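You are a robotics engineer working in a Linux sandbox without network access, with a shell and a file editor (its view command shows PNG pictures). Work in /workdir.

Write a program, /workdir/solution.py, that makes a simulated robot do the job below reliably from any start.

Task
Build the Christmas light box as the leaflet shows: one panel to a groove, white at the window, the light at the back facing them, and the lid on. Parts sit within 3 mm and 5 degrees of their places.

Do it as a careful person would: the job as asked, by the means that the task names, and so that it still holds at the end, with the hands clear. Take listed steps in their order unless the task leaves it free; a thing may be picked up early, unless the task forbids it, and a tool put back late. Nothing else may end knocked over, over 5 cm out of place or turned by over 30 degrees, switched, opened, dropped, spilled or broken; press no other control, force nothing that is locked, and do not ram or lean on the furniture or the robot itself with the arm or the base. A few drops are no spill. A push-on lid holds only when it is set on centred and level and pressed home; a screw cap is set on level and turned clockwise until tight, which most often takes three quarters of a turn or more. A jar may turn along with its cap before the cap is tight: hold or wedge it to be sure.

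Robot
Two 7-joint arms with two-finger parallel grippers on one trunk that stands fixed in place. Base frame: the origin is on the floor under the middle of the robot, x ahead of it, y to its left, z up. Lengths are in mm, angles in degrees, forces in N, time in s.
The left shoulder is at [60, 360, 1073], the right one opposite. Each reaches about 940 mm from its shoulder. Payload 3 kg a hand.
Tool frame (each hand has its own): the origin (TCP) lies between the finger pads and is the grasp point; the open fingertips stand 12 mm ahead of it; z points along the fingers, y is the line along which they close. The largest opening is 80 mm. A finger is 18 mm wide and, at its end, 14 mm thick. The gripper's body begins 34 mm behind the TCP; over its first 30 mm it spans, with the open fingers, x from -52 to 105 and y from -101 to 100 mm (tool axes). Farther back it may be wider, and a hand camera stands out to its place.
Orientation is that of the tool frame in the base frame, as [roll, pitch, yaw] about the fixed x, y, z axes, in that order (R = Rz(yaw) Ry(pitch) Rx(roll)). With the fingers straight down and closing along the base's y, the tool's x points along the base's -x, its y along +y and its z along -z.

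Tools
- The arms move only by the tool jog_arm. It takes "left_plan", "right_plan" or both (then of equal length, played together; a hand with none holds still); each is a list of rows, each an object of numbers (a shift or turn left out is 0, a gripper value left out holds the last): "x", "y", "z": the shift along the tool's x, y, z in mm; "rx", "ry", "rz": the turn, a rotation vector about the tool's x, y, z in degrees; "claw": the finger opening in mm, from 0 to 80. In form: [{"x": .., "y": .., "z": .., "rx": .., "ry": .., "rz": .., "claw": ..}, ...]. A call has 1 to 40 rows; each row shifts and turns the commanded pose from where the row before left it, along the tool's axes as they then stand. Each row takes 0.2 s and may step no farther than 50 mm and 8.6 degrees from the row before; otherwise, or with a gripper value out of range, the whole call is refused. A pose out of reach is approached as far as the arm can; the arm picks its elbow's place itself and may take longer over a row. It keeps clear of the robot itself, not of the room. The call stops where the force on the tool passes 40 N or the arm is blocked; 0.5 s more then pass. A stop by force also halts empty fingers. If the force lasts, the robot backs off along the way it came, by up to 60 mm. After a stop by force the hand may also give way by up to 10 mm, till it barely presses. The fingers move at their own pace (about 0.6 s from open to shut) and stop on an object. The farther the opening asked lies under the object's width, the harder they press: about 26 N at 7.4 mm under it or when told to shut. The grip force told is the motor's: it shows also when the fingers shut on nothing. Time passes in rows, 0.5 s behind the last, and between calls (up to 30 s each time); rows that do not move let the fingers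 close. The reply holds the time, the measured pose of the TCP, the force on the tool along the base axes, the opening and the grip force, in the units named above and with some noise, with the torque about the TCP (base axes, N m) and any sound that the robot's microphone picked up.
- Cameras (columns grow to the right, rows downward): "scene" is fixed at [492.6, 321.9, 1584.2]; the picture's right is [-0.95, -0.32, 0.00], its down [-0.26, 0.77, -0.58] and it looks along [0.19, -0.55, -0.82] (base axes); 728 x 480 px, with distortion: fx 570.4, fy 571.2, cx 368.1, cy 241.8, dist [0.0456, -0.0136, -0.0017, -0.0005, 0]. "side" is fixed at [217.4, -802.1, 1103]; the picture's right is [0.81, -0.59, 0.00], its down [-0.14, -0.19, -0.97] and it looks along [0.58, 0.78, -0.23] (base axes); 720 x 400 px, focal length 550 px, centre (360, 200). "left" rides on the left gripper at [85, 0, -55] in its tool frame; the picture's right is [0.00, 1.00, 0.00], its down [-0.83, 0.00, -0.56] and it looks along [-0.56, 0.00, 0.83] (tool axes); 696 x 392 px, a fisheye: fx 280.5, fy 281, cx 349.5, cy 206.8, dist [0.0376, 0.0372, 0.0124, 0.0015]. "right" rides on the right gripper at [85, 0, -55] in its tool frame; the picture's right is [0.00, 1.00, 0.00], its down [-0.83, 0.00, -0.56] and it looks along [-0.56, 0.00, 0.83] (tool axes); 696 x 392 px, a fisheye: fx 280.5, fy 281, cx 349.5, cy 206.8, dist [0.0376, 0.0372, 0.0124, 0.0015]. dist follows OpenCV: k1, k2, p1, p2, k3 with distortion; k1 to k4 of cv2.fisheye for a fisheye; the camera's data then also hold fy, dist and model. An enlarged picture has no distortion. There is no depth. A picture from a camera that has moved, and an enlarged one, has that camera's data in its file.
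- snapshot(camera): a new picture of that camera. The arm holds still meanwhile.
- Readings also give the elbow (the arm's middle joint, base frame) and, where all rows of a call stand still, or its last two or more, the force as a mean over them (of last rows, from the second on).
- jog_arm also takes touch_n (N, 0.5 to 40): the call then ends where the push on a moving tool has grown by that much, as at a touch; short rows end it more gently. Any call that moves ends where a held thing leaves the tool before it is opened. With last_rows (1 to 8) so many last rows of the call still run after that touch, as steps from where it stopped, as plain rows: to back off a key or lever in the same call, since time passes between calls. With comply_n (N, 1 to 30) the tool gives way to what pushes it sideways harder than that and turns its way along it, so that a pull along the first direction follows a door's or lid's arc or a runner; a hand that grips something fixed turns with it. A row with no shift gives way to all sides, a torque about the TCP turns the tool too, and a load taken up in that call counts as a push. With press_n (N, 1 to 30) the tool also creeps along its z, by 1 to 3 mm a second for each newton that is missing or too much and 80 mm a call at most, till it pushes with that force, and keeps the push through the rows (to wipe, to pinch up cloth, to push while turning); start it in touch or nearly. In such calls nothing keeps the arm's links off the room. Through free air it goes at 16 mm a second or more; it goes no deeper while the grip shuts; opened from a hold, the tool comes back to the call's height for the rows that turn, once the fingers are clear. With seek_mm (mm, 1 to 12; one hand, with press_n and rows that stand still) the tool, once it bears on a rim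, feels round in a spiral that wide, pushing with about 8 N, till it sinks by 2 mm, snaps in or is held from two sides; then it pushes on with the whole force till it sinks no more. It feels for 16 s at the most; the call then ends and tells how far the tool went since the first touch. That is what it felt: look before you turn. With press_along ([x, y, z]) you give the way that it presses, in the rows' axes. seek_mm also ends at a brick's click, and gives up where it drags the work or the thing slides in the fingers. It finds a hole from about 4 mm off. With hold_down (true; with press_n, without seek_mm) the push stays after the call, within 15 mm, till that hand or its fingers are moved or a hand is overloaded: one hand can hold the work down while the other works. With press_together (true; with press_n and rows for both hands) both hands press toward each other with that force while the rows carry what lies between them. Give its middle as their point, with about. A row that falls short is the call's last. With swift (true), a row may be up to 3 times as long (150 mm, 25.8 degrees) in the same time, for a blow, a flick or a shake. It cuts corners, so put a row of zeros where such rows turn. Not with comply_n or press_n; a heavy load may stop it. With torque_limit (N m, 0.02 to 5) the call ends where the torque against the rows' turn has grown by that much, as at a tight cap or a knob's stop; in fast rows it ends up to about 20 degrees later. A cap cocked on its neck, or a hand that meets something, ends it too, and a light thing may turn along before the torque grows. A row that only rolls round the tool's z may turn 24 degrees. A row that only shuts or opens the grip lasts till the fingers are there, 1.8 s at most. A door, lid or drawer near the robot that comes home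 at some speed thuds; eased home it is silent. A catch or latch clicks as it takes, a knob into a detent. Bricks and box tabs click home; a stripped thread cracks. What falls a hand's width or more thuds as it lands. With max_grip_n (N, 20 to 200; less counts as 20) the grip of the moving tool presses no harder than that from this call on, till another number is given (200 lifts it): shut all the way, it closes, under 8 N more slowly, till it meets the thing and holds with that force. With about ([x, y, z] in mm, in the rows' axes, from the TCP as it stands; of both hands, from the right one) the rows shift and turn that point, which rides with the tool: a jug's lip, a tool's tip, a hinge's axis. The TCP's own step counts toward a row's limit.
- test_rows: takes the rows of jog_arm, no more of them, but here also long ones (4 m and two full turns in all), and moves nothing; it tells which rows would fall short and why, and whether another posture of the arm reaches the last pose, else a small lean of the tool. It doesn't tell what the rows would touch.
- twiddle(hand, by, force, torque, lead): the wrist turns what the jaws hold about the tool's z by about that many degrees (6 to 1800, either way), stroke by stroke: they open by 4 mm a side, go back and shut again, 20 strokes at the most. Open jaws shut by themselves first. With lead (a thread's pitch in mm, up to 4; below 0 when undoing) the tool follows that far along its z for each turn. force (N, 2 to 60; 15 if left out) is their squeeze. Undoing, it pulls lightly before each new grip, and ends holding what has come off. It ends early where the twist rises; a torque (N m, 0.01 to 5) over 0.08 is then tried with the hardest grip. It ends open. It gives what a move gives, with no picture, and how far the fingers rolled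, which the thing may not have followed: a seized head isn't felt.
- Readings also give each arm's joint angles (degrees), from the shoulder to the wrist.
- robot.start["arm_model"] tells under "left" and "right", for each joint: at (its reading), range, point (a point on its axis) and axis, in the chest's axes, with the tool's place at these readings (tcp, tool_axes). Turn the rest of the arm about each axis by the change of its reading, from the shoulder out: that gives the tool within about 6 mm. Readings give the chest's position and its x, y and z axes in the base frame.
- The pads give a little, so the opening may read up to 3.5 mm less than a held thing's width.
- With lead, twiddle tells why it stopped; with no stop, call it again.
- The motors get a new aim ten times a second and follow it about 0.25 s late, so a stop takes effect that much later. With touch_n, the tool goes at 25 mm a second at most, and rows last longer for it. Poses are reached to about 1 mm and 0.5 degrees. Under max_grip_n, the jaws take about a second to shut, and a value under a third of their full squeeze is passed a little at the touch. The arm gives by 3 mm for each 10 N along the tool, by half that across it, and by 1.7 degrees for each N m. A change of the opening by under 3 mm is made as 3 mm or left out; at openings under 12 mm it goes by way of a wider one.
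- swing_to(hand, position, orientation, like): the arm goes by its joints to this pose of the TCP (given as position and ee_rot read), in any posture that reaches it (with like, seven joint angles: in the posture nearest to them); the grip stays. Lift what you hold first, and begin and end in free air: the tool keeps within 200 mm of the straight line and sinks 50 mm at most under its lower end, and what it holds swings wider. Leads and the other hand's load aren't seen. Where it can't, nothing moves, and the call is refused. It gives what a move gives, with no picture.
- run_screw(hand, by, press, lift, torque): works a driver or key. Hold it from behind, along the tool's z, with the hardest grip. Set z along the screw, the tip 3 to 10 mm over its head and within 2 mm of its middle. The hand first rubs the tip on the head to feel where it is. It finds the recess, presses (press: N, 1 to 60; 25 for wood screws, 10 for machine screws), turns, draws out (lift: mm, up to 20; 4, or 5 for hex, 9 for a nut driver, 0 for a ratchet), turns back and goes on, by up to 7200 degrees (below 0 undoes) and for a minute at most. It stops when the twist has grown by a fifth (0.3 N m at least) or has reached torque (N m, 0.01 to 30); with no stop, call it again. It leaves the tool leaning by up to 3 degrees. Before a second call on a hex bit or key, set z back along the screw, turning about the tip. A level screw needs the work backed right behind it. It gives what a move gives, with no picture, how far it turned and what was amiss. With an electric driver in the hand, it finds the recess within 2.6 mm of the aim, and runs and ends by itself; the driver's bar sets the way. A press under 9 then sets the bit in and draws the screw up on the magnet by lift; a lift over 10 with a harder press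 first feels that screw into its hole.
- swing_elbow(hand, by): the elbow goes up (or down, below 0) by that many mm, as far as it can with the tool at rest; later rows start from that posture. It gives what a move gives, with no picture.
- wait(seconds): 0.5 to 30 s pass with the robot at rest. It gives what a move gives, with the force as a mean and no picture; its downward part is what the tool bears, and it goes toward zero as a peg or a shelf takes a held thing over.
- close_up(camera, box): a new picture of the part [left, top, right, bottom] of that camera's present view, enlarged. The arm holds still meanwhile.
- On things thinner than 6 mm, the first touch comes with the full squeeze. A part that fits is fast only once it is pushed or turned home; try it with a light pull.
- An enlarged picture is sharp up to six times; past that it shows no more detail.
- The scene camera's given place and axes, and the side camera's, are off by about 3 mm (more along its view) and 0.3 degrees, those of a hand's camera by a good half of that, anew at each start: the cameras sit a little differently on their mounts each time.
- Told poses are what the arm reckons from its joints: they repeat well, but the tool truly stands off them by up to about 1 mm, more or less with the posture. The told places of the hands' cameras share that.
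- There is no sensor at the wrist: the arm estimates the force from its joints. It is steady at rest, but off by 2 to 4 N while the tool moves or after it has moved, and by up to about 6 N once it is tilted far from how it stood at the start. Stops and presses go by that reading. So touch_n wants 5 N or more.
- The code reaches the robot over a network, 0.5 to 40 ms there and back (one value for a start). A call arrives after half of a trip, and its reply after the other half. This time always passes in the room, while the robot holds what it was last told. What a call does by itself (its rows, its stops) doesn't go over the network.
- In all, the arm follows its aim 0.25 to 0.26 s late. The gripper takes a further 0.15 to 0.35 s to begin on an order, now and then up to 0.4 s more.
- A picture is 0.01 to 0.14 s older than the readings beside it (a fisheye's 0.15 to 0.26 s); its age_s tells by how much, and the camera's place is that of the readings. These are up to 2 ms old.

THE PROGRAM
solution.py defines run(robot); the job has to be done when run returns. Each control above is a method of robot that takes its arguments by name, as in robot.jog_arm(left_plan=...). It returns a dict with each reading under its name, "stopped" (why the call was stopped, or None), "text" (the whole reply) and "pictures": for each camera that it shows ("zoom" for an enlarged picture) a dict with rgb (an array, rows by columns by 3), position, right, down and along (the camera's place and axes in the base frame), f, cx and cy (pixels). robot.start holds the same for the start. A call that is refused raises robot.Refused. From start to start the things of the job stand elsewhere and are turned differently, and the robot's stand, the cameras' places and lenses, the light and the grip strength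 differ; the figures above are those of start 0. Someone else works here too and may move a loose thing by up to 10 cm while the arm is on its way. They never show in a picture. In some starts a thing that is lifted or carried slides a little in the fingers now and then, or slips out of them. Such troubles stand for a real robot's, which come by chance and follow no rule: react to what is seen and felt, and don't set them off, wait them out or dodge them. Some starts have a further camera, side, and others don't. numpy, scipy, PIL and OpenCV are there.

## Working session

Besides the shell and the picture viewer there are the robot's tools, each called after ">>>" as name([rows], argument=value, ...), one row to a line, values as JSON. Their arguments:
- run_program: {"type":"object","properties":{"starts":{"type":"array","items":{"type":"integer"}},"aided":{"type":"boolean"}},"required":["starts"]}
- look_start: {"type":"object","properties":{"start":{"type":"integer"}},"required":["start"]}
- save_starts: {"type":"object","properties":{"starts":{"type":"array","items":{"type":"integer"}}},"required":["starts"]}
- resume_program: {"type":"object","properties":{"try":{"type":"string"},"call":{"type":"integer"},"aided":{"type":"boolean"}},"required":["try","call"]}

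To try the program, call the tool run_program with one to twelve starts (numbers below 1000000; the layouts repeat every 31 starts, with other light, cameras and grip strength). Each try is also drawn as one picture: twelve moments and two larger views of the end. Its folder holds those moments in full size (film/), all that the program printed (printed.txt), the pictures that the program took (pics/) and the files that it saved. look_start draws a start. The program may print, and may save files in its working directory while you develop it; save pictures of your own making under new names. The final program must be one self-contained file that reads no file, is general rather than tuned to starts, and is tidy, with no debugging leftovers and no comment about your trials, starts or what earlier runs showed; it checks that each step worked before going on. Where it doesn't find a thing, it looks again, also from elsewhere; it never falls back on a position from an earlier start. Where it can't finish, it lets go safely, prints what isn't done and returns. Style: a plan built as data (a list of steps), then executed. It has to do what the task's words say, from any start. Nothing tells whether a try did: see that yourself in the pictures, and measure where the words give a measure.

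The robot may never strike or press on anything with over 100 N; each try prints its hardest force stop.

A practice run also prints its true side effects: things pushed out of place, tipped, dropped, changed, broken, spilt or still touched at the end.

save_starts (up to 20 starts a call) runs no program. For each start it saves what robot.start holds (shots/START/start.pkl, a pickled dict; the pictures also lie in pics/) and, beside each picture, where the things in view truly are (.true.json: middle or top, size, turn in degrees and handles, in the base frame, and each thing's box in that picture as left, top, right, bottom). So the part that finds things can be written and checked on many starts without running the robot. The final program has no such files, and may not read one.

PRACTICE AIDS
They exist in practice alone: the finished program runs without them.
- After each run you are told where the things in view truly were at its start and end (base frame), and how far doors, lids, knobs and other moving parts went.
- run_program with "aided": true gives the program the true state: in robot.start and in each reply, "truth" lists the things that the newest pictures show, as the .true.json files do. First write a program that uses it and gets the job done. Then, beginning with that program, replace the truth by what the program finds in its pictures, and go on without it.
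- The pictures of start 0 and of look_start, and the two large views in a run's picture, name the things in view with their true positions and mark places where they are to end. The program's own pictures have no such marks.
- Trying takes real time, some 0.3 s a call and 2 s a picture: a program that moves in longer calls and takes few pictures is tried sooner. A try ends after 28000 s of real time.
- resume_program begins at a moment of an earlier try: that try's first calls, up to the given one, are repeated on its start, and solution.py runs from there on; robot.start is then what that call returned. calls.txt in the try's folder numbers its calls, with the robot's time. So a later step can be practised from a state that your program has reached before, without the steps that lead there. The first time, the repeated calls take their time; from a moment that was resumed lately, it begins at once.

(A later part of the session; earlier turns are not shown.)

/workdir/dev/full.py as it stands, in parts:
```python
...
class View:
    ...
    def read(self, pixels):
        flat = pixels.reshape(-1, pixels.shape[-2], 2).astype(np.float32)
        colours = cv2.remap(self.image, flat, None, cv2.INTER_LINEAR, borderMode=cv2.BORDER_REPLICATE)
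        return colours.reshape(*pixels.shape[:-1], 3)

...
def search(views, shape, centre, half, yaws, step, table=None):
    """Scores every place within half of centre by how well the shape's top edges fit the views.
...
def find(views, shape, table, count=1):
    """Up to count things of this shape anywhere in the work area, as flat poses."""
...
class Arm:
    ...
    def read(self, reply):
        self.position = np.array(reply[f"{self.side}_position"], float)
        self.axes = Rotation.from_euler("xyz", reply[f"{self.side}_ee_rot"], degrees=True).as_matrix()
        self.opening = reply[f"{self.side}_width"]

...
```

>>> run_program(starts=[403,405,408,411,414,416,419,422,425,426,429,433], aided=true)

```text
start 403: the program ran to its end; ended at 464 s after 365 calls; force stops 3, the hardest at 97 N; side effects: none; picture: runs/030_start403/film.png
truly, at the start (base frame, mm): light box case middle [819.0, -153.0, 789.0], turned -130.0 degrees; white snowman panel middle [617.0, 61.0, 793.0], turned -100.0 degrees; green fir panel middle [714.0, -337.0, 793.0], turned -86.0 degrees; red cottage panel middle [582.0, -347.0, 793.0], turned -86.0 degrees; gold deer panel middle [747.0, 38.0, 793.0], turned -100.0 degrees; teal forest panel middle [682.0, 49.0, 793.0], turned -100.0 degrees; purple mountain panel middle [648.0, -342.0, 793.0], turned -86.0 degrees; blue sky panel middle [812.0, 27.0, 793.0], turned -100.0 degrees; light panel middle [782.0, -333.0, 793.0], turned -86.0 degrees; red light box lid middle [631.0, -170.0, 757.0], turned -85.0 degrees; low wall middle [707.0, 675.0, 774.0], turned -90.0 degrees; slotted stand middle [683.0, -340.0, 750.0], turned -86.0 degrees; battery tea light middle [610.0, 300.0, 760.0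], turned -90.0 degrees
truly, at the end (base frame, mm): light box case middle [816.0, -155.0, 789.0], turned -129.0 degrees; white snowman panel middle [780.0, -126.0, 791.0], turned -129.0 degrees; green fir panel middle [790.0, -134.0, 791.0], turned -130.0 degrees; red cottage panel middle [800.0, -142.0, 791.0], turned -129.0 degrees; gold deer panel middle [809.0, -149.0, 791.0], turned -129.0 degrees; teal forest panel middle [818.0, -157.0, 791.0], turned -129.0 degrees; purple mountain panel middle [827.0, -164.0, 791.0], turned -129.0 degrees; blue sky panel middle [837.0, -172.0, 791.0], turned -129.0 degrees; light panel middle [850.0, -182.0, 791.0], turned -130.0 degrees; red light box lid middle [700.0, -144.0, 799.0], turned -114.0 degrees; slotted stand middle [683.0, -340.0, 750.0], turned -86.0 degrees; low wall middle [707.0, 675.0, 774.0], turned -90.0 degrees; battery tea light middle [610.0, 300.0, 760.0], turned -90.0 degrees
Setback while trying to put the blue sky panel in: stopped in row 5 (right hand): the held thing left the tool; the commanded pose is now the measured one.
Setback while trying to put the lid on: stopped in row 7 (right hand): the held thing left the tool; the commanded pose is now the measured one.
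Setback while trying to put the lid on: stopped in row 7 (right hand): the force on the tool passed its limit at 97 N (the readings are from after the stop); the commanded pose is now the measured one.
Setback while trying to put the lid on: the lid is not to be seen on the case.
Setback while trying to put the lid on: the lid is not to be seen on the case.
Setback while trying to put the lid on: stopped in row 7 (right hand): the force on the tool passed its limit at 97 N (the readings are from after the stop); the commanded pose is now the measured one.
Setback while trying to put the lid on: stopped in row 7 (right hand): the force on the tool passed its limit at 85 N (the readings are from after the stop); the commanded pose is now the measured one.
Not done: put the lid on.

start 405: the program ran to its end; ended at 273 s after 245 calls; force stops 0; side effects: none; picture: runs/030_start405/film.png
truly, at the start (base frame, mm): light box case middle [808.0, -201.0, 789.0], turned -148.0 degrees; white snowman panel middle [639.0, 29.0, 793.0], turned -96.0 degrees; green fir panel middle [784.0, -376.0, 793.0], turned -88.0 degrees; red cottage panel middle [653.0, -380.0, 793.0], turned -88.0 degrees; gold deer panel middle [771.0, 16.0, 793.0], turned -96.0 degrees; teal forest panel middle [705.0, 23.0, 793.0], turned -96.0 degrees; purple mountain panel middle [719.0, -378.0, 793.0], turned -88.0 degrees; blue sky panel middle [836.0, 10.0, 793.0], turned -96.0 degrees; light panel middle [853.0, -374.0, 793.0], turned -88.0 degrees; red light box lid middle [634.0, -207.0, 757.0], turned -94.0 degrees; low wall middle [707.0, 625.0, 774.0], turned -90.0 degrees; low wall middle [753.0, 625.0, 774.0], turned -90.0 degrees; wall stand middle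 [730.0, 625.0, 749.0], turned -90.0 degrees; battery tea light middle [610.0, 250.0, 760.0], turned -90.0 degrees; snowy base middle [755.0, 420.0, 749.0], turned -90.0 degrees
truly, at the end (base frame, mm): light box case middle [802.0, -201.0, 789.0], turned -148.0 degrees; white snowman panel middle [778.0, -162.0, 791.0], turned -148.0 degrees; green fir panel middle [784.0, -172.0, 791.0], turned -148.0 degrees; red cottage panel middle [791.0, -183.0, 791.0], turned -148.0 degrees; gold deer panel middle [797.0, -193.0, 791.0], turned -147.0 degrees; teal forest panel middle [803.0, -203.0, 791.0], turned -148.0 degrees; purple mountain panel middle [810.0, -213.0, 791.0], turned -148.0 degrees; blue sky panel middle [816.0, -223.0, 791.0], turned -148.0 degrees; light panel middle [826.0, -237.0, 791.0], turned -148.0 degrees; red light box lid middle [801.0, -201.0, 844.0], turned -148.0 degrees; low wall middle [707.0, 625.0, 774.0], turned -90.0 degrees; low wall middle [753.0, 625.0, 774.0], turned -90.0 degrees; wall stand middle [730.0, 625.0, 749.0], turned -90.0 degrees; slotted stand middle [754.0, -377.0, 750.0], turned -88.0 degrees; battery tea light middle [610.0, 250.0, 760.0], turned -90.0 degrees; snowy base middle [755.0, 420.0, 749.0], turned -90.0 degrees
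The light box is built.

start 408: the program ran to its end; ended at 341 s after 256 calls; force stops 0; side effects: none; picture: runs/030_start408/film.png
truly, at the start (base frame, mm): light box case middle [799.0, -140.0, 789.0], turned 85.0 degrees; white snowman panel middle [648.0, 50.0, 793.0], turned -87.0 degrees; green fir panel middle [711.0, -305.0, 793.0], turned -86.0 degrees; red cottage panel middle [579.0, -314.0, 793.0], turned -86.0 degrees; gold deer panel middle [780.0, 56.0, 793.0], turned -87.0 degrees; teal forest panel middle [714.0, 53.0, 793.0], turned -87.0 degrees; purple mountain panel middle [645.0, -310.0, 793.0], turned -86.0 degrees; blue sky panel middle [846.0, 60.0, 793.0], turned -87.0 degrees; light panel middle [779.0, -301.0, 793.0], turned -86.0 degrees; red light box lid middle [633.0, -123.0, 757.0], turned -90.0 degrees; model lamp post middle [675.0, 280.0, 775.0], turned -90.0 degrees; slotted stand middle [750.0, 55.0, 750.0], turned -87.0 degrees; tiny present middle [610.0, 280.0, 754.0], turned -90.0 degrees; gold tree middle [745.0, 280.0, 777.0], turned -90.0 degrees; snowman figure middle [680.0, 355.0, 770.0], turned -90.0 degrees; red roof middle [840.0, 265.0, 774.0], turned -90.0 degrees
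truly, at the end (base frame, mm): light box case middle [767.0, -149.0, 789.0], turned 101.0 degrees; white snowman panel middle [812.0, -141.0, 791.0], turned 101.0 degrees; green fir panel middle [799.0, -143.0, 791.0], turned 101.0 degrees; red cottage panel middle [787.0, -145.0, 791.0], turned 101.0 degrees; gold deer panel middle [776.0, -148.0, 791.0], turned 101.0 degrees; teal forest panel middle [764.0, -150.0, 791.0], turned 102.0 degrees; purple mountain panel middle [753.0, -153.0, 791.0], turned 101.0 degrees; blue sky panel middle [741.0, -155.0, 791.0], turned 101.0 degrees; light panel middle [725.0, -158.0, 791.0], turned 101.0 degrees; red light box lid middle [768.0, -149.0, 844.0], turned -79.0 degrees; slotted stand middle [682.0, -307.0, 750.0], turned -86.0 degrees; battery tea light middle [610.0, 350.0, 760.0], turned -90.0 degrees
The light box is built.

start 411: the program ran to its end; ended at 294 s after 256 calls; force stops 0; side effects: none; picture: runs/030_start411/film.png
truly, at the start (base frame, mm): light box case middle [812.0, -147.0, 789.0], turned -78.0 degrees; white snowman panel middle [672.0, 48.0, 793.0], turned -87.0 degrees; green fir panel middle [755.0, -332.0, 793.0], turned -97.0 degrees; red cottage panel middle [624.0, -316.0, 793.0], turned -97.0 degrees; gold deer panel middle [804.0, 56.0, 793.0], turned -87.0 degrees; teal forest panel middle [738.0, 52.0, 793.0], turned -87.0 degrees; purple mountain panel middle [689.0, -324.0, 793.0], turned -97.0 degrees; blue sky panel middle [870.0, 60.0, 793.0], turned -87.0 degrees; light panel middle [823.0, -341.0, 793.0], turned -97.0 degrees; red light box lid middle [633.0, -115.0, 757.0], turned 12.0 degrees; slotted stand middle [773.0, 54.0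, 750.0], turned -87.0 degrees; model lamp post middle [675.0, 230.0, 775.0], turned -90.0 degrees; tiny present middle [610.0, 230.0, 754.0], turned -90.0 degrees; gold tree middle [745.0, 230.0, 777.0], turned -90.0 degrees; snowman figure middle [680.0, 305.0, 770.0], turned -90.0 degrees; red roof middle [840.0, 215.0, 774.0], turned -90.0 degrees
truly, at the end (base frame, mm): light box case middle [787.0, -160.0, 789.0], turned -86.0 degrees; white snowman panel middle [742.0, -163.0, 791.0], turned -86.0 degrees; green fir panel middle [754.0, -162.0, 791.0], turned -86.0 degrees; red cottage panel middle [766.0, -161.0, 791.0], turned -86.0 degrees; gold deer panel middle [778.0, -160.0, 791.0], turned -86.0 degrees; teal forest panel middle [790.0, -159.0, 791.0], turned -86.0 degrees; purple mountain panel middle [802.0, -159.0, 791.0], turned -86.0 degrees; blue sky panel middle [814.0, -158.0, 791.0], turned -86.0 degrees; light panel middle [830.0, -157.0, 791.0], turned -86.0 degrees; red light box lid middle [786.0, -161.0, 844.0], turned 94.0 degrees; slotted stand middle [724.0, -328.0, 750.0], turned -97.0 degrees; low wall middle [707.0, 675.0, 774.0], turned -90.0 degrees
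The light box is built.

start 414: the program ran to its end; ended at 345 s after 265 calls; force stops 0; side effects: none; picture: runs/030_start414/film.png
truly, at the start (base frame, mm): light box case middle [856.0, -229.0, 789.0], turned 91.0 degrees; white snowman panel middle [650.0, 20.0, 793.0], turned -98.0 degrees; green fir panel middle [763.0, -423.0, 793.0], turned -94.0 degrees; red cottage panel middle [632.0, -413.0, 793.0], turned -94.0 degrees; gold deer panel middle [781.0, 1.0, 793.0], turned -98.0 degrees; teal forest panel middle [716.0, 10.0, 793.0], turned -98.0 degrees; purple mountain panel middle [698.0, -418.0, 793.0], turned -94.0 degrees; blue sky panel middle [846.0, -9.0, 793.0], turned -98.0 degrees; light panel middle [832.0, -428.0, 793.0], turned -94.0 degrees; red light box lid middle [682.0, -244.0, 757.0], turned -77.0 degrees; slotted stand middle [751.0, 5.0, 750.0], turned -98.0 degrees; tiny present middle [660.0, 180.0, 754.0], turned -90.0 degrees; model lamp post middle [725.0, 180.0, 775.0], turned -90.0 degrees; gold tree middle [795.0, 180.0, 777.0], turned -90.0 degrees; battery tea light middle [660.0, 250.0, 760.0], turned -90.0 degrees; snowman figure middle [730.0, 255.0, 770.0], turned -90.0 degrees
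truly, at the end (base frame, mm): light box case middle [804.0, -231.0, 789.0], turned 112.0 degrees; white snowman panel middle [846.0, -215.0, 791.0], turned 112.0 degrees; green fir panel middle [834.0, -219.0, 791.0], turned 112.0 degrees; red cottage panel middle [823.0, -223.0, 791.0], turned 112.0 degrees; gold deer panel middle [812.0, -228.0, 791.0], turned 112.0 degrees; teal forest panel middle [801.0, -232.0, 791.0], turned 112.0 degrees; purple mountain panel middle [790.0, -237.0, 791.0], turned 112.0 degrees; blue sky panel middle [778.0, -242.0, 791.0], turned 112.0 degrees; light panel middle [764.0, -247.0, 791.0], turned 112.0 degrees; red light box lid middle [803.0, -232.0, 844.0], turned -68.0 degrees; slotted stand middle [733.0, -421.0, 750.0], turned -94.0 degrees
The light box is built.

start 416: the program ran to its end; ended at 293 s after 256 calls; force stops 0; side effects: none; picture: runs/030_start416/film.png
truly, at the start (base frame, mm): light box case middle [812.0, -146.0, 789.0], turned -97.0 degrees; white snowman panel middle [635.0, 75.0, 793.0], turned -104.0 degrees; green fir panel middle [783.0, -347.0, 793.0], turned -85.0 degrees; red cottage panel middle [651.0, -357.0, 793.0], turned -85.0 degrees; gold deer panel middle [763.0, 43.0, 793.0], turned -104.0 degrees; teal forest panel middle [699.0, 59.0, 793.0], turned -104.0 degrees; purple mountain panel middle [717.0, -352.0, 793.0], turned -85.0 degrees; blue sky panel middle [827.0, 27.0, 793.0], turned -104.0 degrees; light panel middle [851.0, -342.0, 793.0], turned -85.0 degrees; red light box lid middle [633.0, -153.0, 757.0], turned 107.0 degrees; model lamp post middle [675.0, 230.0, 775.0], turned -90.0 degrees; tiny present middle [610.0, 230.0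, 754.0], turned -90.0 degrees; gold tree middle [745.0, 230.0, 777.0], turned -90.0 degrees; slotted stand middle [734.0, 50.0, 750.0], turned -104.0 degrees; snowman figure middle [680.0, 305.0, 770.0], turned -90.0 degrees; battery tea light middle [610.0, 300.0, 760.0], turned -90.0 degrees
truly, at the end (base frame, mm): light box case middle [800.0, -154.0, 789.0], turned -102.0 degrees; white snowman panel middle [756.0, -144.0, 791.0], turned -102.0 degrees; green fir panel middle [768.0, -147.0, 791.0], turned -103.0 degrees; red cottage panel middle [780.0, -149.0, 791.0], turned -102.0 degrees; gold deer panel middle [792.0, -152.0, 791.0], turned -102.0 degrees; teal forest panel middle [803.0, -154.0, 791.0], turned -102.0 degrees; purple mountain panel middle [815.0, -157.0, 791.0], turned -102.0 degrees; blue sky panel middle [826.0, -160.0, 791.0], turned -102.0 degrees; light panel middle [843.0, -163.0, 791.0], turned -102.0 degrees; red light box lid middle [800.0, -154.0, 844.0], turned 78.0 degrees; slotted stand middle [752.0, -349.0, 750.0], turned -85.0 degrees; low wall middle [707.0, 675.0, 774.0], turned -90.0 degrees
The light box is built.

start 419: the program ran to its end; ended at 301 s after 265 calls; force stops 0; side effects: none; picture: runs/030_start419/film.png
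truly, at the start (base frame, mm): light box case middle [840.0, -178.0, 789.0], turned -90.0 degrees; white snowman panel middle [649.0, 32.0, 793.0], turned -87.0 degrees; green fir panel middle [737.0, -371.0, 793.0], turned -97.0 degrees; red cottage panel middle [606.0, -355.0, 793.0], turned -97.0 degrees; gold deer panel middle [781.0, 38.0, 793.0], turned -87.0 degrees; teal forest panel middle [715.0, 35.0, 793.0], turned -87.0 degrees; purple mountain panel middle [672.0, -363.0, 793.0], turned -97.0 degrees; blue sky panel middle [847.0, 41.0, 793.0], turned -87.0 degrees; light panel middle [805.0, -380.0, 793.0], turned -97.0 degrees; red light box lid middle [689.0, -156.0, 757.0], turned -73.0 degrees; slotted stand middle [751.0, 37.0, 750.0], turned -87.0 degrees; model lamp post middle [675.0, 230.0, 775.0], turned -90.0 degrees; gold tree middle [745.0, 230.0, 777.0], turned -90.0 degrees; tiny present middle [610.0, 230.0, 754.0], turned -90.0 degrees; red roof middle [840.0, 215.0, 774.0], turned -90.0 degrees; snowman figure middle [680.0, 305.0, 770.0], turned -90.0 degrees
truly, at the end (base frame, mm): light box case middle [807.0, -183.0, 789.0], turned -104.0 degrees; white snowman panel middle [763.0, -172.0, 791.0], turned -104.0 degrees; green fir panel middle [774.0, -175.0, 791.0], turned -104.0 degrees; red cottage panel middle [786.0, -178.0, 791.0], turned -104.0 degrees; gold deer panel middle [798.0, -180.0, 791.0], turned -104.0 degrees; teal forest panel middle [809.0, -183.0, 791.0], turned -104.0 degrees; purple mountain panel middle [821.0, -186.0, 791.0], turned -104.0 degrees; blue sky panel middle [833.0, -189.0, 791.0], turned -104.0 degrees; light panel middle [848.0, -193.0, 791.0], turned -104.0 degrees; red light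 box lid middle [806.0, -184.0, 844.0], turned -104.0 degrees; slotted stand middle [708.0, -368.0, 750.0], turned -97.0 degrees; low wall middle [707.0, 675.0, 774.0], turned -90.0 degrees
The light box is built.

start 422: the program ran to its end; ended at 421 s after 295 calls; force stops 0; side effects: none; picture: runs/030_start422/film.png
truly, at the start (base frame, mm): light box case middle [795.0, -160.0, 789.0], turned -29.0 degrees; white snowman panel middle [594.0, 79.0, 793.0], turned -105.0 degrees; green fir panel middle [793.0, -349.0, 793.0], turned -79.0 degrees; red cottage panel middle [663.0, -373.0, 793.0], turned -79.0 degrees; gold deer panel middle [722.0, 44.0, 793.0], turned -105.0 degrees; teal forest panel middle [658.0, 62.0, 793.0], turned -105.0 degrees; purple mountain panel middle [728.0, -361.0, 793.0], turned -79.0 degrees; blue sky panel middle [785.0, 27.0, 793.0], turned -105.0 degrees; light panel middle [860.0, -336.0, 793.0], turned -79.0 degrees; red light box lid middle [611.0, -164.0, 757.0], turned -81.0 degrees; tiny present middle [610.0, 230.0, 754.0], turned -90.0 degrees; model lamp post middle [675.0, 230.0, 775.0], turned -90.0 degrees; slotted stand middle [692.0, 52.0, 750.0], turned -105.0 degrees; slotted stand middle [763.0, -354.0, 750.0], turned -79.0 degrees; battery tea light middle [610.0, 300.0, 760.0], turned -90.0 degrees; gold tree middle [745.0, 230.0, 777.0], turned -90.0 degrees
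truly, at the end (base frame, mm): light box case middle [750.0, -168.0, 789.0], turned -33.0 degrees; white snowman panel middle [726.0, -206.0, 791.0], turned -33.0 degrees; green fir panel middle [732.0, -195.0, 791.0], turned -33.0 degrees; red cottage panel middle [738.0, -185.0, 791.0], turned -33.0 degrees; gold deer panel middle [679.0, 54.0, 787.0], turned -105.0 degrees; teal forest panel middle [645.0, 63.0, 793.0], turned -105.0 degrees; purple mountain panel middle [710.0, -361.0, 793.0], turned -79.0 degrees; blue sky panel middle [772.0, 28.0, 793.0], turned -105.0 degrees; light panel middle [843.0, -336.0, 793.0], turned -79.0 degrees; red light box lid middle [590.0, -164.0, 757.0], turned -81.0 degrees; slotted stand middle [745.0, -355.0, 750.0], turned -79.0 degrees; low wall middle [707.0, 675.0, 774.0], turned -90.0 degrees
Setback while trying to put the gold deer panel in: stopped in row 4 (right hand): the held thing left the tool; the commanded pose is now the measured one.
Setback while trying to put the gold deer panel in: stopped in row 6 (right hand): the held thing left the tool; the commanded pose is now the measured one.
Setback while trying to put the gold deer panel in: the fingers closed to 0.0 mm, not on the 2.0 mm expected.
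Setback while trying to put the gold deer panel in: the fingers closed to 0.0 mm, not on the 2.0 mm expected.
Setback while trying to put the gold deer panel in: the fingers closed to 0.0 mm, not on the 2.0 mm expected.
Setback while trying to put the gold deer panel in: the fingers closed to 0.0 mm, not on the 2.0 mm expected.
Not done: put the gold deer panel in; put the teal forest panel in; put the purple mountain panel in; put the blue sky panel in; put the light panel in; put the lid on.

start 425: the program ran to its end; ended at 371 s after 272 calls; force stops 0; side effects: none; picture: runs/030_start425/film.png
truly, at the start (base frame, mm): light box case middle [784.0, -136.0, 789.0], turned 87.0 degrees; white snowman panel middle [619.0, 78.0, 793.0], turned -95.0 degrees; green fir panel middle [808.0, -360.0, 793.0], turned -92.0 degrees; red cottage panel middle [676.0, -356.0, 793.0], turned -92.0 degrees; gold deer panel middle [751.0, 66.0, 793.0], turned -95.0 degrees; teal forest panel middle [685.0, 72.0, 793.0], turned -95.0 degrees; purple mountain panel middle [742.0, -358.0, 793.0], turned -92.0 degrees; blue sky panel middle [817.0, 60.0, 793.0], turned -95.0 degrees; light panel middle [877.0, -362.0, 793.0], turned -92.0 degrees; red light box lid middle [630.0, -173.0, 757.0], turned -81.0 degrees; model lamp post middle [675.0, 230.0, 775.0], turned -90.0 degrees; slotted stand middle [721.0, 69.0, 750.0], turned -95.0 degrees; tiny present middle [610.0, 230.0, 754.0], turned -90.0 degrees; gold tree middle [745.0, 230.0, 777.0], turned -90.0 degrees; snowman figure middle [680.0, 305.0, 770.0], turned -90.0 degrees; battery tea light middle [610.0, 300.0, 760.0], turned -90.0 degrees
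truly, at the end (base frame, mm): light box case middle [760.0, -137.0, 789.0], turned 99.0 degrees; white snowman panel middle [804.0, -130.0, 791.0], turned 98.0 degrees; green fir panel middle [792.0, -131.0, 791.0], turned 98.0 degrees; red cottage panel middle [780.0, -134.0, 791.0], turned 99.0 degrees; gold deer panel middle [768.0, -136.0, 791.0], turned 99.0 degrees; teal forest panel middle [757.0, -138.0, 791.0], turned 98.0 degrees; purple mountain panel middle [745.0, -139.0, 791.0], turned 99.0 degrees; blue sky panel middle [733.0, -141.0, 791.0], turned 98.0 degrees; light panel middle [716.0, -144.0, 791.0], turned 99.0 degrees; red light box lid middle [759.0, -137.0, 844.0], turned -81.0 degrees; slotted stand middle [776.0, -359.0, 750.0], turned -91.0 degrees; low wall middle [707.0, 675.0, 774.0], turned -90.0 degrees
The light box is built.

start 426: the program ran to its end; ended at 276 s after 245 calls; force stops 0; side effects: none; picture: runs/030_start426/film.png
truly, at the start (base frame, mm): light box case middle [792.0, -149.0, 789.0], turned -92.0 degrees; white snowman panel middle [674.0, 40.0, 793.0], turned -86.0 degrees; green fir panel middle [791.0, -355.0, 793.0], turned -95.0 degrees; red cottage panel middle [659.0, -344.0, 793.0], turned -95.0 degrees; gold deer panel middle [805.0, 49.0, 793.0], turned -86.0 degrees; teal forest panel middle [739.0, 45.0, 793.0], turned -86.0 degrees; purple mountain panel middle [725.0, -350.0, 793.0], turned -95.0 degrees; blue sky panel middle [871.0, 53.0, 793.0], turned -86.0 degrees; light panel middle [859.0, -361.0, 793.0], turned -95.0 degrees; red light box lid middle [648.0, -165.0, 757.0], turned -95.0 degrees; slotted stand middle [760.0, -353.0, 750.0], turned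 -95.0 degrees; low wall middle [707.0, 675.0, 774.0], turned -90.0 degrees; battery tea light middle [610.0, 300.0, 760.0], turned -90.0 degrees
truly, at the end (base frame, mm): light box case middle [788.0, -156.0, 789.0], turned -91.0 degrees; white snowman panel middle [743.0, -155.0, 791.0], turned -91.0 degrees; green fir panel middle [755.0, -155.0, 791.0], turned -91.0 degrees; red cottage panel middle [767.0, -155.0, 791.0], turned -91.0 degrees; gold deer panel middle [779.0, -155.0, 791.0], turned -91.0 degrees; teal forest panel middle [791.0, -156.0, 791.0], turned -91.0 degrees; purple mountain panel middle [803.0, -156.0, 791.0], turned -91.0 degrees; blue sky panel middle [815.0, -156.0, 791.0], turned -91.0 degrees; light panel middle [832.0, -156.0, 791.0], turned -91.0 degrees; red light box lid middle [788.0, -156.0, 844.0], turned -91.0 degrees; slotted stand middle [760.0, -353.0, 750.0], turned -95.0 degrees; low wall middle [707.0, 675.0, 774.0], turned -90.0 degrees; battery tea light middle [610.0, 300.0, 760.0], turned -90.0 degrees
The light box is built.

start 429: the program ran to its end; ended at 376 s after 294 calls; force stops 0; side effects: none; picture: runs/030_start429/film.png
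truly, at the start (base frame, mm): light box case middle [801.0, -106.0, 789.0], turned 174.0 degrees; white snowman panel middle [668.0, 97.0, 793.0], turned -88.0 degrees; green fir panel middle [799.0, -334.0, 793.0], turned -93.0 degrees; red cottage panel middle [667.0, -326.0, 793.0], turned -93.0 degrees; gold deer panel middle [800.0, 101.0, 793.0], turned -88.0 degrees; teal forest panel middle [734.0, 99.0, 793.0], turned -88.0 degrees; purple mountain panel middle [733.0, -330.0, 793.0], turned -93.0 degrees; blue sky panel middle [866.0, 102.0, 793.0], turned -88.0 degrees; light panel middle [867.0, -338.0, 793.0], turned -93.0 degrees; red light box lid middle [646.0, -111.0, 757.0], turned -97.0 degrees; battery tea light middle [610.0, 350.0, 760.0], turned -90.0 degrees; low wall middle [707.0, 725.0, 774.0], turned -90.0 degrees; slotted stand middle [768.0, -332.0, 750.0], turned -93.0 degrees; snowman figure middle [680.0, 355.0, 770.0], turned -90.0 degrees; snowy base middle [755.0, 520.0, 749.0], turned -90.0 degrees; tiny present middle [610.0, 280.0, 754.0], turned -90.0 degrees
truly, at the end (base frame, mm): light box case middle [797.0, -104.0, 789.0], turned 175.0 degrees; white snowman panel middle [801.0, -60.0, 791.0], turned 175.0 degrees; green fir panel middle [800.0, -71.0, 791.0], turned 175.0 degrees; red cottage panel middle [799.0, -83.0, 791.0], turned 175.0 degrees; gold deer panel middle [798.0, -96.0, 791.0], turned 175.0 degrees; teal forest panel middle [797.0, -107.0, 791.0], turned 175.0 degrees; purple mountain panel middle [796.0, -119.0, 791.0], turned 175.0 degrees; blue sky panel middle [795.0, -132.0, 791.0], turned 175.0 degrees; light panel middle [793.0, -148.0, 791.0], turned 175.0 degrees; red light box lid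 middle [797.0, -105.0, 844.0], turned -5.0 degrees; battery tea light middle [610.0, 350.0, 760.0], turned -90.0 degrees; low wall middle [707.0, 725.0, 774.0], turned -90.0 degrees; slotted stand middle [769.0, -333.0, 750.0], turned -94.0 degrees; snowman figure middle [680.0, 355.0, 770.0], turned -90.0 degrees; snowy base middle [755.0, 520.0, 749.0], turned -90.0 degrees; tiny present middle [610.0, 280.0, 754.0], turned -90.0 degrees
Setback while trying to put the purple mountain panel in: stopped in row 4 (right hand): the held thing left the tool; the commanded pose is now the measured one.
The light box is built.

start 433: the program ran to its end; ended at 406 s after 298 calls; force stops 0; side effects: none; picture: runs/030_start433/film.png
truly, at the start (base frame, mm): light box case middle [831.0, -188.0, 789.0], turned 92.0 degrees; white snowman panel middle [608.0, 7.0, 793.0], turned -93.0 degrees; green fir panel middle [714.0, -358.0, 793.0], turned -93.0 degrees; red cottage panel middle [583.0, -351.0, 793.0], turned -93.0 degrees; gold deer panel middle [740.0, 0.0, 793.0], turned -93.0 degrees; teal forest panel middle [674.0, 4.0, 793.0], turned -93.0 degrees; purple mountain panel middle [649.0, -355.0, 793.0], turned -93.0 degrees; blue sky panel middle [806.0, -4.0, 793.0], turned -93.0 degrees; light panel middle [783.0, -362.0, 793.0], turned -93.0 degrees; red light box lid middle [655.0, -180.0, 757.0], turned -109.0 degrees; model lamp post middle [675.0, 230.0, 775.0], turned -90.0 degrees; tiny present middle [610.0, 230.0, 754.0], turned -90.0 degrees; slotted stand middle [684.0, -357.0, 750.0], turned -93.0 degrees; slotted stand middle [710.0, 2.0, 750.0], turned -93.0 degrees; gold tree middle [745.0, 230.0, 777.0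], turned -90.0 degrees; battery tea light middle [610.0, 300.0, 760.0], turned -90.0 degrees
truly, at the end (base frame, mm): light box case middle [791.0, -201.0, 789.0], turned 109.0 degrees; white snowman panel middle [834.0, -186.0, 791.0], turned 108.0 degrees; green fir panel middle [823.0, -190.0, 791.0], turned 109.0 degrees; red cottage panel middle [811.0, -194.0, 791.0], turned 109.0 degrees; gold deer panel middle [800.0, -198.0, 791.0], turned 109.0 degrees; teal forest panel middle [788.0, -202.0, 791.0], turned 109.0 degrees; purple mountain panel middle [777.0, -206.0, 791.0], turned 109.0 degrees; blue sky panel middle [766.0, -209.0, 791.0], turned 109.0 degrees; light panel middle [750.0, -215.0, 791.0], turned 109.0 degrees; red light box lid middle [792.0, -201.0, 844.0], turned -71.0 degrees; slotted stand middle [683.0, -357.0, 750.0], turned -93.0 degrees; low wall middle [707.0, 675.0, 774.0], turned -90.0 degrees
Setback while trying to put the light panel in: stopped in row 4 (right hand): the held thing left the tool; the commanded pose is now the measured one.
The light box is built.
```

```bash
cd /workdir; sed -n '/put the lid on/,$p' runs/030_start403/notes.txt | cut -c1-220; echo; sed -n '/put the gold/,$p' runs/030_start422/notes.txt | cut -c1-200 | head -30
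```

```text
248   278 put the lid on
250   283   track case [ 815.8 -157.9 -129.5] moved [-2.9 -0.8  0.1] err [-0.2 -2.9 -0.5] dz 1.6 0.96
252   284   track case [ 815.9 -157.7 -129.5] moved [ 0.1  0.2 -0. ] err [-0.1 -2.7 -0.5] dz 1.1 0.93
254   287   track lid [ 632.9 -172.8  -85.4] moved [ 0.4  0.9 -0. ] err [ 1.9 -2.8 -0.4] dz -0.2 1.00
259   294   heldlid moved [ 0.5 -2.   0.2] dz 0.9 [0.4 0.1] 1.00 err [ 2.5 -2.9 -0.4] z 874.8 (877.0, 0)
260   296 STOP stopped in row 7 (right hand): the held thing left the tool; the commanded pose is now the measured one [785.5, -158.1, 888.8] [-0.3, -0.7, -1.5] 0.00
260   296 SETBACK stopped in row 7 (right hand): the held thing left the tool; the commanded pose is now the measured one
277   325   track case [ 815.3 -158.  -129.6] moved [-2.   0.5 -0.1] err [-0.7 -3.  -0.6] dz 2.1 0.93
279   326   track case [ 815.7 -157.8 -129.5] moved [0.4 0.1 0. ] err [-0.3 -2.8 -0.5] dz 1.0 0.86
280   329 STOP stopped in row 7 (right hand): the force on the tool passed its limit at 97 N (the readings are from after the [726.1, -159.7, 859.9] [-1.6, -1.0, 0.7] 53.10
280   329 TEXT ['stops so far: 1, the hardest at 97 N']
280   329 SETBACK stopped in row 7 (right hand): the force on the tool passed its limit at 97 N (the readings are from after the stop); the commanded pose is now the measured one
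281   329 TEXT ['stops so far: 1, the hardest at 97 N']
282   330 TEXT ['stops so far: 1, the hardest at 97 N']
283   333 TEXT ['stops so far: 1, the hardest at 97 N']
284   336 TEXT ['stops so far: 1, the hardest at 97 N']
286   338 TEXT ['stops so far: 1, the hardest at 97 N']
288   341 TEXT ['stops so far: 1, the hardest at 97 N']
290   342 TEXT ['stops so far: 1, the hardest at 97 N']
292   345 TEXT ['stops so far: 1, the hardest at 97 N']
294   347 TEXT ['stops so far: 1, the hardest at 97 N']
296   353 TEXT ['stops so far: 1, the hardest at 97 N']
297   353   heldlid moved [-1.6 -0.9  2.2] dz -9.2 [-1.2  0.3] 0.32 err [-10.4   1.4   0.9] z 840.8 (799.0, 56)
297   353 SETBACK the lid is not to be seen on the case
298   354 TEXT ['stops so far: 1, the hardest at 97 N']
299   355 TEXT ['stops so far: 1, the hardest at 97 N']
300   356 TEXT ['stops so far: 1, the hardest at 97 N']
301   359 TEXT ['stops so far: 1, the hardest at 97 N']
303   362 TEXT ['stops so far: 1, the hardest at 97 N']
305   364 TEXT ['stops so far: 1, the hardest at 97 N']
307   366 TEXT ['stops so far: 1, the hardest at 97 N']
309   368 TEXT ['stops so far: 1, the hardest at 97 N']
311   371 TEXT ['stops so far: 1, the hardest at 97 N']
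313   377 TEXT ['stops so far: 1, the hardest at 97 N']
314   377   heldlid moved [-2.5  0.1  1.3] dz -7.6 [-1.2 -0.2] 0.32 err [-12.1   2.1   1. ] z 842.4 (799.0, 56)
314   377 SETBACK the lid is not to be seen on the case
315   378 TEXT ['stops so far: 1, the hardest at 97 N']
316   379 TEXT ['stops so far: 1, the hardest at 97 N']
317   380 TEXT ['stops so far: 1, the hardest at 97 N']
318   382 TEXT ['stops so far: 1, the hardest at 97 N']
320   385 TEXT ['stops so far: 1, the hardest at 97 N']
322   387 TEXT ['stops so far: 1, the hardest at 97 N']
324   389 TEXT ['stops so far: 1, the hardest at 97 N']
326   391 TEXT ['stops so far: 1, the hardest at 97 N']
328   394 TEXT ['stops so far: 1, the hardest at 97 N']
330   405 TEXT ['stops so far: 1, the hardest at 97 N']
331   405   track case [ 816.  -157.7 -129.5] moved [-0.7  1.3 -0. ] err [ 0.  -2.7 -0.5] dz 2.2 0.93
332   406 TEXT ['stops so far: 1, the hardest at 97 N']
333   406   track case [ 815.9 -157.9 -129.5] moved [-0.1 -0.1 -0. ] err [-0.1 -2.9 -0.5] dz 1.4 0.86
334   409 STOP stopped in row 7 (right hand): the force on the tool passed its limit at 97 N (the readings are from after the [725.9, -161.7, 859.9] [-0.5, 0.0, 0.2] 53.00
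334   409 TEXT ['stops so far: 2, the hardest at 97 N']
334   409 SETBACK stopped in row 7 (right hand): the force on the tool passed its limit at 97 N (the readings are from after the stop); the commanded pose is now the measured one
335   409 TEXT ['stops so far: 2, the hardest at 97 N']
336   410 TEXT ['stops so far: 2, the hardest at 97 N']
337   413 TEXT ['stops so far: 2, the hardest at 97 N']
338   416 TEXT ['stops so far: 2, the hardest at 97 N']
340   418 TEXT ['stops so far: 2, the hardest at 97 N']
342   421 TEXT ['stops so far: 2, the hardest at 97 N']
344   423 TEXT ['stops so far: 2, the hardest at 97 N']
346   425 TEXT ['stops so far: 2, the hardest at 97 N']
348   427 TEXT ['stops so far: 2, the hardest at 97 N']
350   439 TEXT ['stops so far: 2, the hardest at 97 N']
351   439   track case [ 815.6 -158.2 -129.5] moved [-1.8  0.3 -0.1] err [-0.4 -3.2 -0.5] dz 1.5 0.92
352   441 TEXT ['stops so far: 2, the hardest at 97 N']
353   441   track case [ 815.7 -157.8 -129.5] moved [0.1 0.4 0. ] err [-0.3 -2.8 -0.5] dz 0.7 0.84
354   443 STOP stopped in row 7 (right hand): the force on the tool passed its limit at 85 N (the readings are from after the [728.3, -159.4, 860.0] [-1.6, -0.4, 1.3] 52.90
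354   443 TEXT ['stops so far: 3, the hardest at 97 N']
354   443 SETBACK stopped in row 7 (right hand): the force on the tool passed its limit at 85 N (the readings are from after the stop); the commanded pose is now the measured one
354   443 let go
355   444 TEXT ['stops so far: 3, the hardest at 97 N']
356   445 TEXT ['stops so far: 3, the hardest at 97 N']
357   448 TEXT ['stops so far: 3, the hardest at 97 N']
357   448 push the right stand back
357   448 push the left stand back
358   451 TEXT ['stops so far: 3, the hardest at 97 N']
359   451   track left stand [684.   27.8 -99.2] moved [-0.1  0.1 -0.1] err [ 2.  -3.2 -0.2] dz 1.8 1.00
360   453 TEXT ['stops so far: 3, the hardest at 97 N']
361   455 TEXT ['stops so far: 3, the hardest at 97 N']
362   458 TEXT ['stops so far: 3, the hardest at 97 N']
363   460 TEXT ['stops so far: 3, the hardest at 97 N']
364   460   track left stand [ 719.4   30.7 -100. ] moved [ -1.5 -11.3   0.1] err [ 1.4 -3.3  0. ] dz 1.2 0.99
364   460 withdraw the hand
365   464 TEXT ['stops so far: 3, the hardest at 97 N']
365   464 END

124   144 put the gold deer panel in
126   148   track left stand [ 680.2   52.  -105.4] moved [ 0.4 -0.2  0. ] err [ 0.2 -1.  -0.4] dz 1.7 0.97
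130   153 STOP stopped in row 4 (right hand): the held thing left the tool; the commanded pose is now the measured one [712.1, 43.1, 910.0] [0.1, -0.9, 0.5] 0.00
130   153 SETBACK stopped in row 4 (right hand): the held thing left the tool; the commanded pose is now the measured one
155   189   LOCATE gold  [719.3  43.8 842.5] [-4.1 -0.1 -0. ] 0.60 err [-0.8  0.3 -3.6] true [716.0, 44.0, 793.0] tilt 6
157   195   track case [ 750.7 -168.3  -33.1] moved [ 1.8 -0.2  0. ] err [ 0.7 -0.3 -0.1] dz 1.7 0.95
157   195   filling 0.44 true [-144.   168.5    2. ] tilt 6
159   199   track left stand [ 680.4   51.4 -105.3] moved [ 1.  -2.   0.1] err [ 0.4 -1.6 -0.3] dz 1.6 0.96
163   205 STOP stopped in row 6 (right hand): the held thing left the tool; the commanded pose is now the measured one [712.6, 42.3, 950.0] [0.4, 0.5, 0.9] 0.00
163   205 TEXT ['heard: thud']
163   205 SETBACK stopped in row 6 (right hand): the held thing left the tool; the commanded pose is now the measured one
188   241   LOCATE gold  [644.7  62.7 815.6] [50.9 -0.6  0.3] 0.24 err [0.6 0.1 0.5] true [679.0, 54.0, 787.0] tilt 52
190   247   track case [ 751.1 -168.1  -32.9] moved [2.  0.1 0.2] err [ 1.1 -0.1  0.1] dz 2.0 0.96
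190   247   filling 0.30 true [-180.5  156.7   -4. ] tilt 52
192   251   track left stand [ 680.6   51.8 -105.3] moved [ 1.2 -1.1  0. ] err [-0.4 -1.2 -0.3] dz 2.0 0.94
195   256 SETBACK the fingers closed to 0.0 mm, not on the 2.0 mm expected
220   293   LOCATE gold  [646.8  62.6 816.3] [49.   0.1 -0. ] 0.25 err [ 0.3 -0.3  1.7] true [679.0, 54.0, 787.0] tilt 52
222   300   track case [ 751.1 -169.2  -33.1] moved [ 2.2 -1.1  0.1] err [ 1.1 -1.2 -0.1] dz 2.6 0.96
222   300   filling 0.37 true [-180.5  156.7   -4. ] tilt 52
224   304   track left stand [ 680.3   51.8 -105.3] moved [ 0.8 -1.6  0.1] err [-0.7 -1.2 -0.3] dz 2.0 0.95
227   308 SETBACK the fingers closed to 0.0 mm, not on the 2.0 mm expected
252   346   LOCATE gold  [645.   62.5 816.9] [50.3 -0.1  0.1] 0.24 err [ 0.7 -0.6 -0.1] true [679.0, 54.0, 787.0] tilt 52
254   352   track case [ 750.5 -168.6  -33.1] moved [ 1.4 -0.8  0. ] err [ 0.5 -0.6 -0.1] dz 1.6 0.95
254   352   filling 0.42 true [-180.5  156.7   -4. ] tilt 52
256   356   track left stand [ 680.    51.9 -105.3] moved [ 0.3 -1.6  0.1] err [-1.  -1.1 -0.3] dz 1.4 0.94
259   361 SETBACK the fingers closed to 0.0 mm, not on the 2.0 mm expected
284   398   LOCATE gold  [644.9  63.7 815.9] [50.7  0.6 -0.3] 0.24 err [0.1 0.2 0.3] true [679.0, 54.0, 787.0] tilt 52
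286   404   track case [ 750.4 -168.7  -33.1] moved [ 1.6 -0.7  0. ] err [ 0.4 -0.7 -0.1] dz 1.8 0.95
286   404   filling 0.47 true [-180.5  156.7   -4. ] tilt 52
288   408   track left stand [ 680.4   51.7 -105.3] moved [ 1.1 -1.3  0.1] err [-0.6 -1.3 -0.3] dz 1.8 0.94
```

View /workdir/runs/030_start403/film.png

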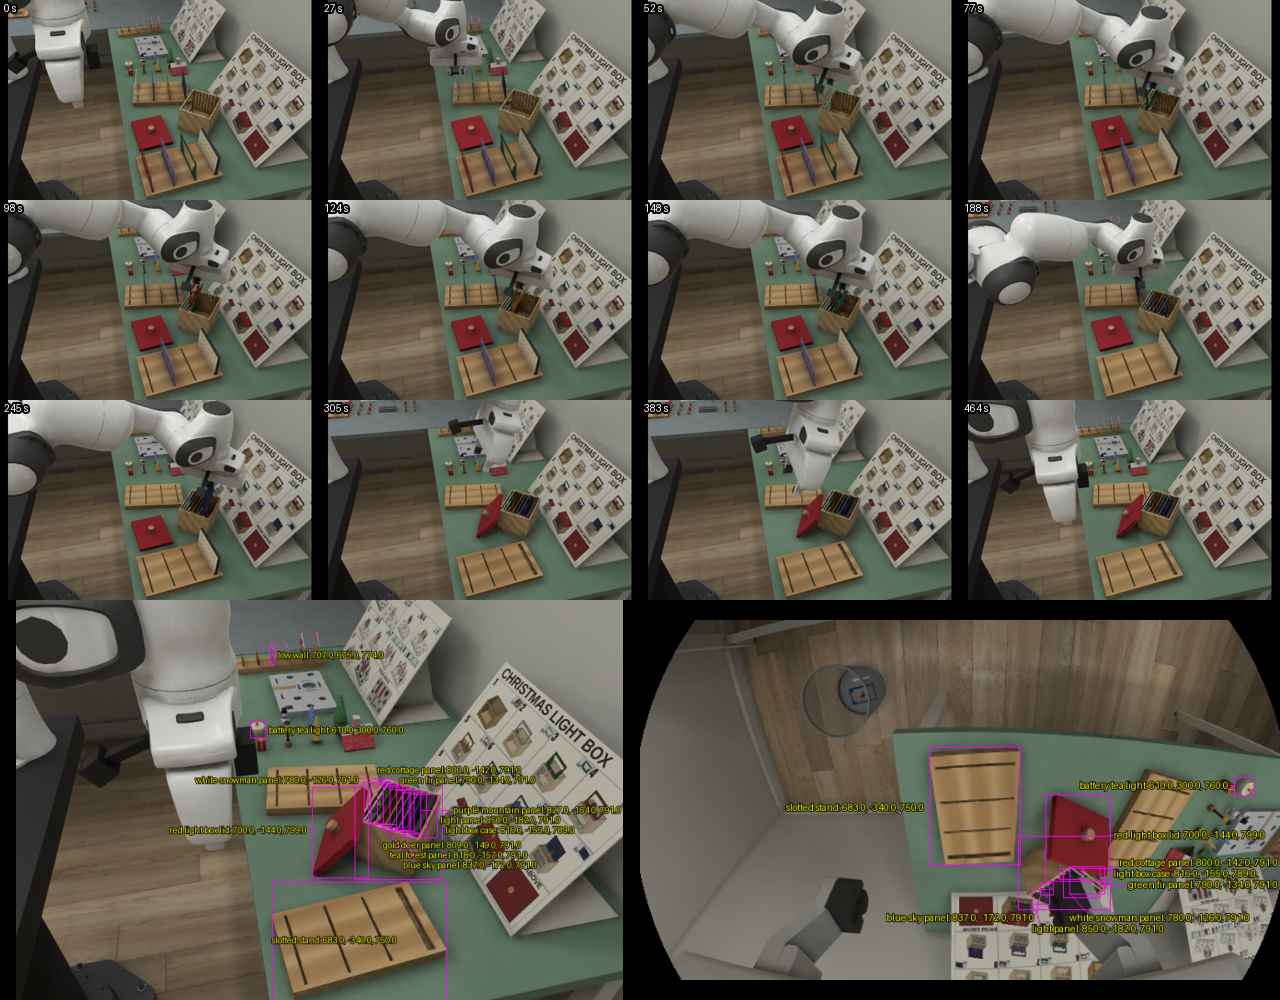

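```bash
cd /workdir; python - <<'E'
import glob,re,os
n=0;rows=[]
for d in sorted(glob.glob('runs/*')):
    f=d+'/notes.txt'
    if not os.path.exists(f) or int(d[5:8])<15: continue
    L=open(f).read().split('\n');n+=1
    pr=open(d+'/printed.txt').read() if os.path.exists(d+'/printed.txt') else ''
    step=''
    for i,l in enumerate(L):
        m=re.match(r'\s*\d+\s+\d+ ((put|bring|push).*)',l)
        if m: step=m.group(1)
        if ' STOP ' in l and 'left the tool' in l:
            pos=re.search(r'\[([^\]]*)\]',l).group(1)
            nxt=next((x for x in L[i+1:i+30] if 'LOCATE' in x or 'track lid' in x or 'heldlid' in x),'')
            print(d[5:],step[8:18],pos,'|',re.sub(r'\s+',' ',nxt[nxt.find('true'):] if 'true' in nxt else nxt[10:60]),'|','OK' if 'is built' in pr else 'FAIL')
print(n)
E
```

```text
015_start71  660.6, -356.4, 900.9 |  | FAIL
016_start102 red cottag 596.5, -339.9, 908.3 | true [593.0, -341.0, 793.0] tilt 4 | FAIL
016_start102 teal fores 643.6, 1.4, 933.2 | true [643.0, 0.0, 793.0] tilt 0 | FAIL
016_start93 red cottag 585.6, -347.9, 914.7 | true [583.0, -346.0, 793.0] tilt 1 | FAIL
017_start104 light pane 823.1, -406.3, 950.3 | true [889.0, -443.0, 756.0] tilt 103 | FAIL
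018_start130 gold deer  723.0, -8.4, 949.8 | true [736.0, 0.0, 788.0] tilt 52 | FAIL
018_start132 green fir  756.3, -332.6, 932.7 | true [760.0, -333.0, 793.0] tilt 3 | OK
019_start126 teal fores 649.5, 14.0, 903.0 | true [649.0, 13.0, 793.0] tilt 0 | OK
019_start128 light pane 847.0, -330.9, 949.8 | true [841.0, -332.0, 793.0] tilt 7 | OK
019_start128 lid on 637.4, -166.2, 889.9 |  track lid [ 639.2 -169. -89.9] moved [ 0.4 0. | OK
019_start142 gold deer  698.9, 31.2, 949.6 | true [702.0, 32.0, 793.0] tilt 5 | OK
020_start157 red cottag 653.8, -383.1, 908.1 | true [652.0, -381.0, 793.0] tilt 5 | OK
020_start157 light pane 852.1, -375.3, 903.5 | true [852.0, -375.0, 793.0] tilt 0 | OK
024_start165 purple mou 644.5, -368.9, 909.4 | true [646.0, -365.0, 793.0] tilt 0 | FAIL
024_start165 light pane 777.0, -378.8, 950.2 | true [771.0, -386.0, 800.0] tilt 10 | FAIL
024_start165 light pane 767.1, -382.7, 879.4 | true [771.0, -385.0, 800.0] tilt 10 | FAIL
024_start165 light pane 777.7, -378.1, 949.4 | true [776.0, -367.0, 765.0] tilt 90 | FAIL
024_start190 gold deer  677.7, 31.0, 909.1 | true [677.0, 31.0, 793.0] tilt 0 | OK
024_start190 blue sky p 740.3, 52.1, 901.8 | true [740.0, 52.0, 793.0] tilt 0 | OK
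024_start190 blue sky p 738.2, 53.5, 873.1 | true [742.0, 53.0, 793.0] tilt 4 | OK
024_start190 blue sky p 746.1, 52.3, 909.3 | true [741.0, 53.0, 793.0] tilt 6 | OK
024_start190 blue sky p 746.1, 54.1, 927.0 | true [747.0, 56.0, 793.0] tilt 3 | OK
024_start195 light pane 787.7, -388.6, 910.2 | true [789.0, -387.0, 793.0] tilt 0 | OK
024_start203 blue sky p 773.0, 4.7, 908.9 | true [775.0, 4.0, 793.0] tilt 3 | OK
024_start203 light pane 825.6, -330.4, 910.1 | true [824.0, -330.0, 793.0] tilt 0 | OK
027_start233 red cottag 608.4, -353.2, 909.1 | true [608.0, -354.0, 793.0] tilt 0 | OK
027_start233 blue sky p 769.6, 22.8, 932.0 | true [771.0, 21.0, 793.0] tilt 0 | OK
027_start57 gold deer  668.2, 80.8, 944.4 | true [669.0, 82.0, 793.0] tilt 0 | OK
027_start57 blue sky p 735.0, 82.8, 932.6 | true [736.0, 85.0, 793.0] tilt 0 | OK
029_start322 blue sky p 770.9, 13.4, 938.3 | true [771.0, 15.0, 793.0] tilt 0 | OK
030_start403 blue sky p 781.6, 15.9, 939.4 | true [784.0, 16.0, 793.0] tilt 6 | FAIL
030_start403 lid on 785.5, -158.1, 888.8 |  heldlid moved [-1.6 -0.9 2.2] dz -9.2 [-1.2 0. | FAIL
030_start422 gold deer  712.1, 43.1, 910.0 | true [716.0, 44.0, 793.0] tilt 6 | FAIL
030_start422 gold deer  712.6, 42.3, 950.0 | true [679.0, 54.0, 787.0] tilt 52 | FAIL
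030_start429 purple mou 717.3, -330.8, 909.5 | true [715.0, -332.0, 793.0] tilt 0 | OK
030_start433 light pane 782.1, -362.1, 910.0 | true [782.0, -361.0, 793.0] tilt 0 | OK
91
```

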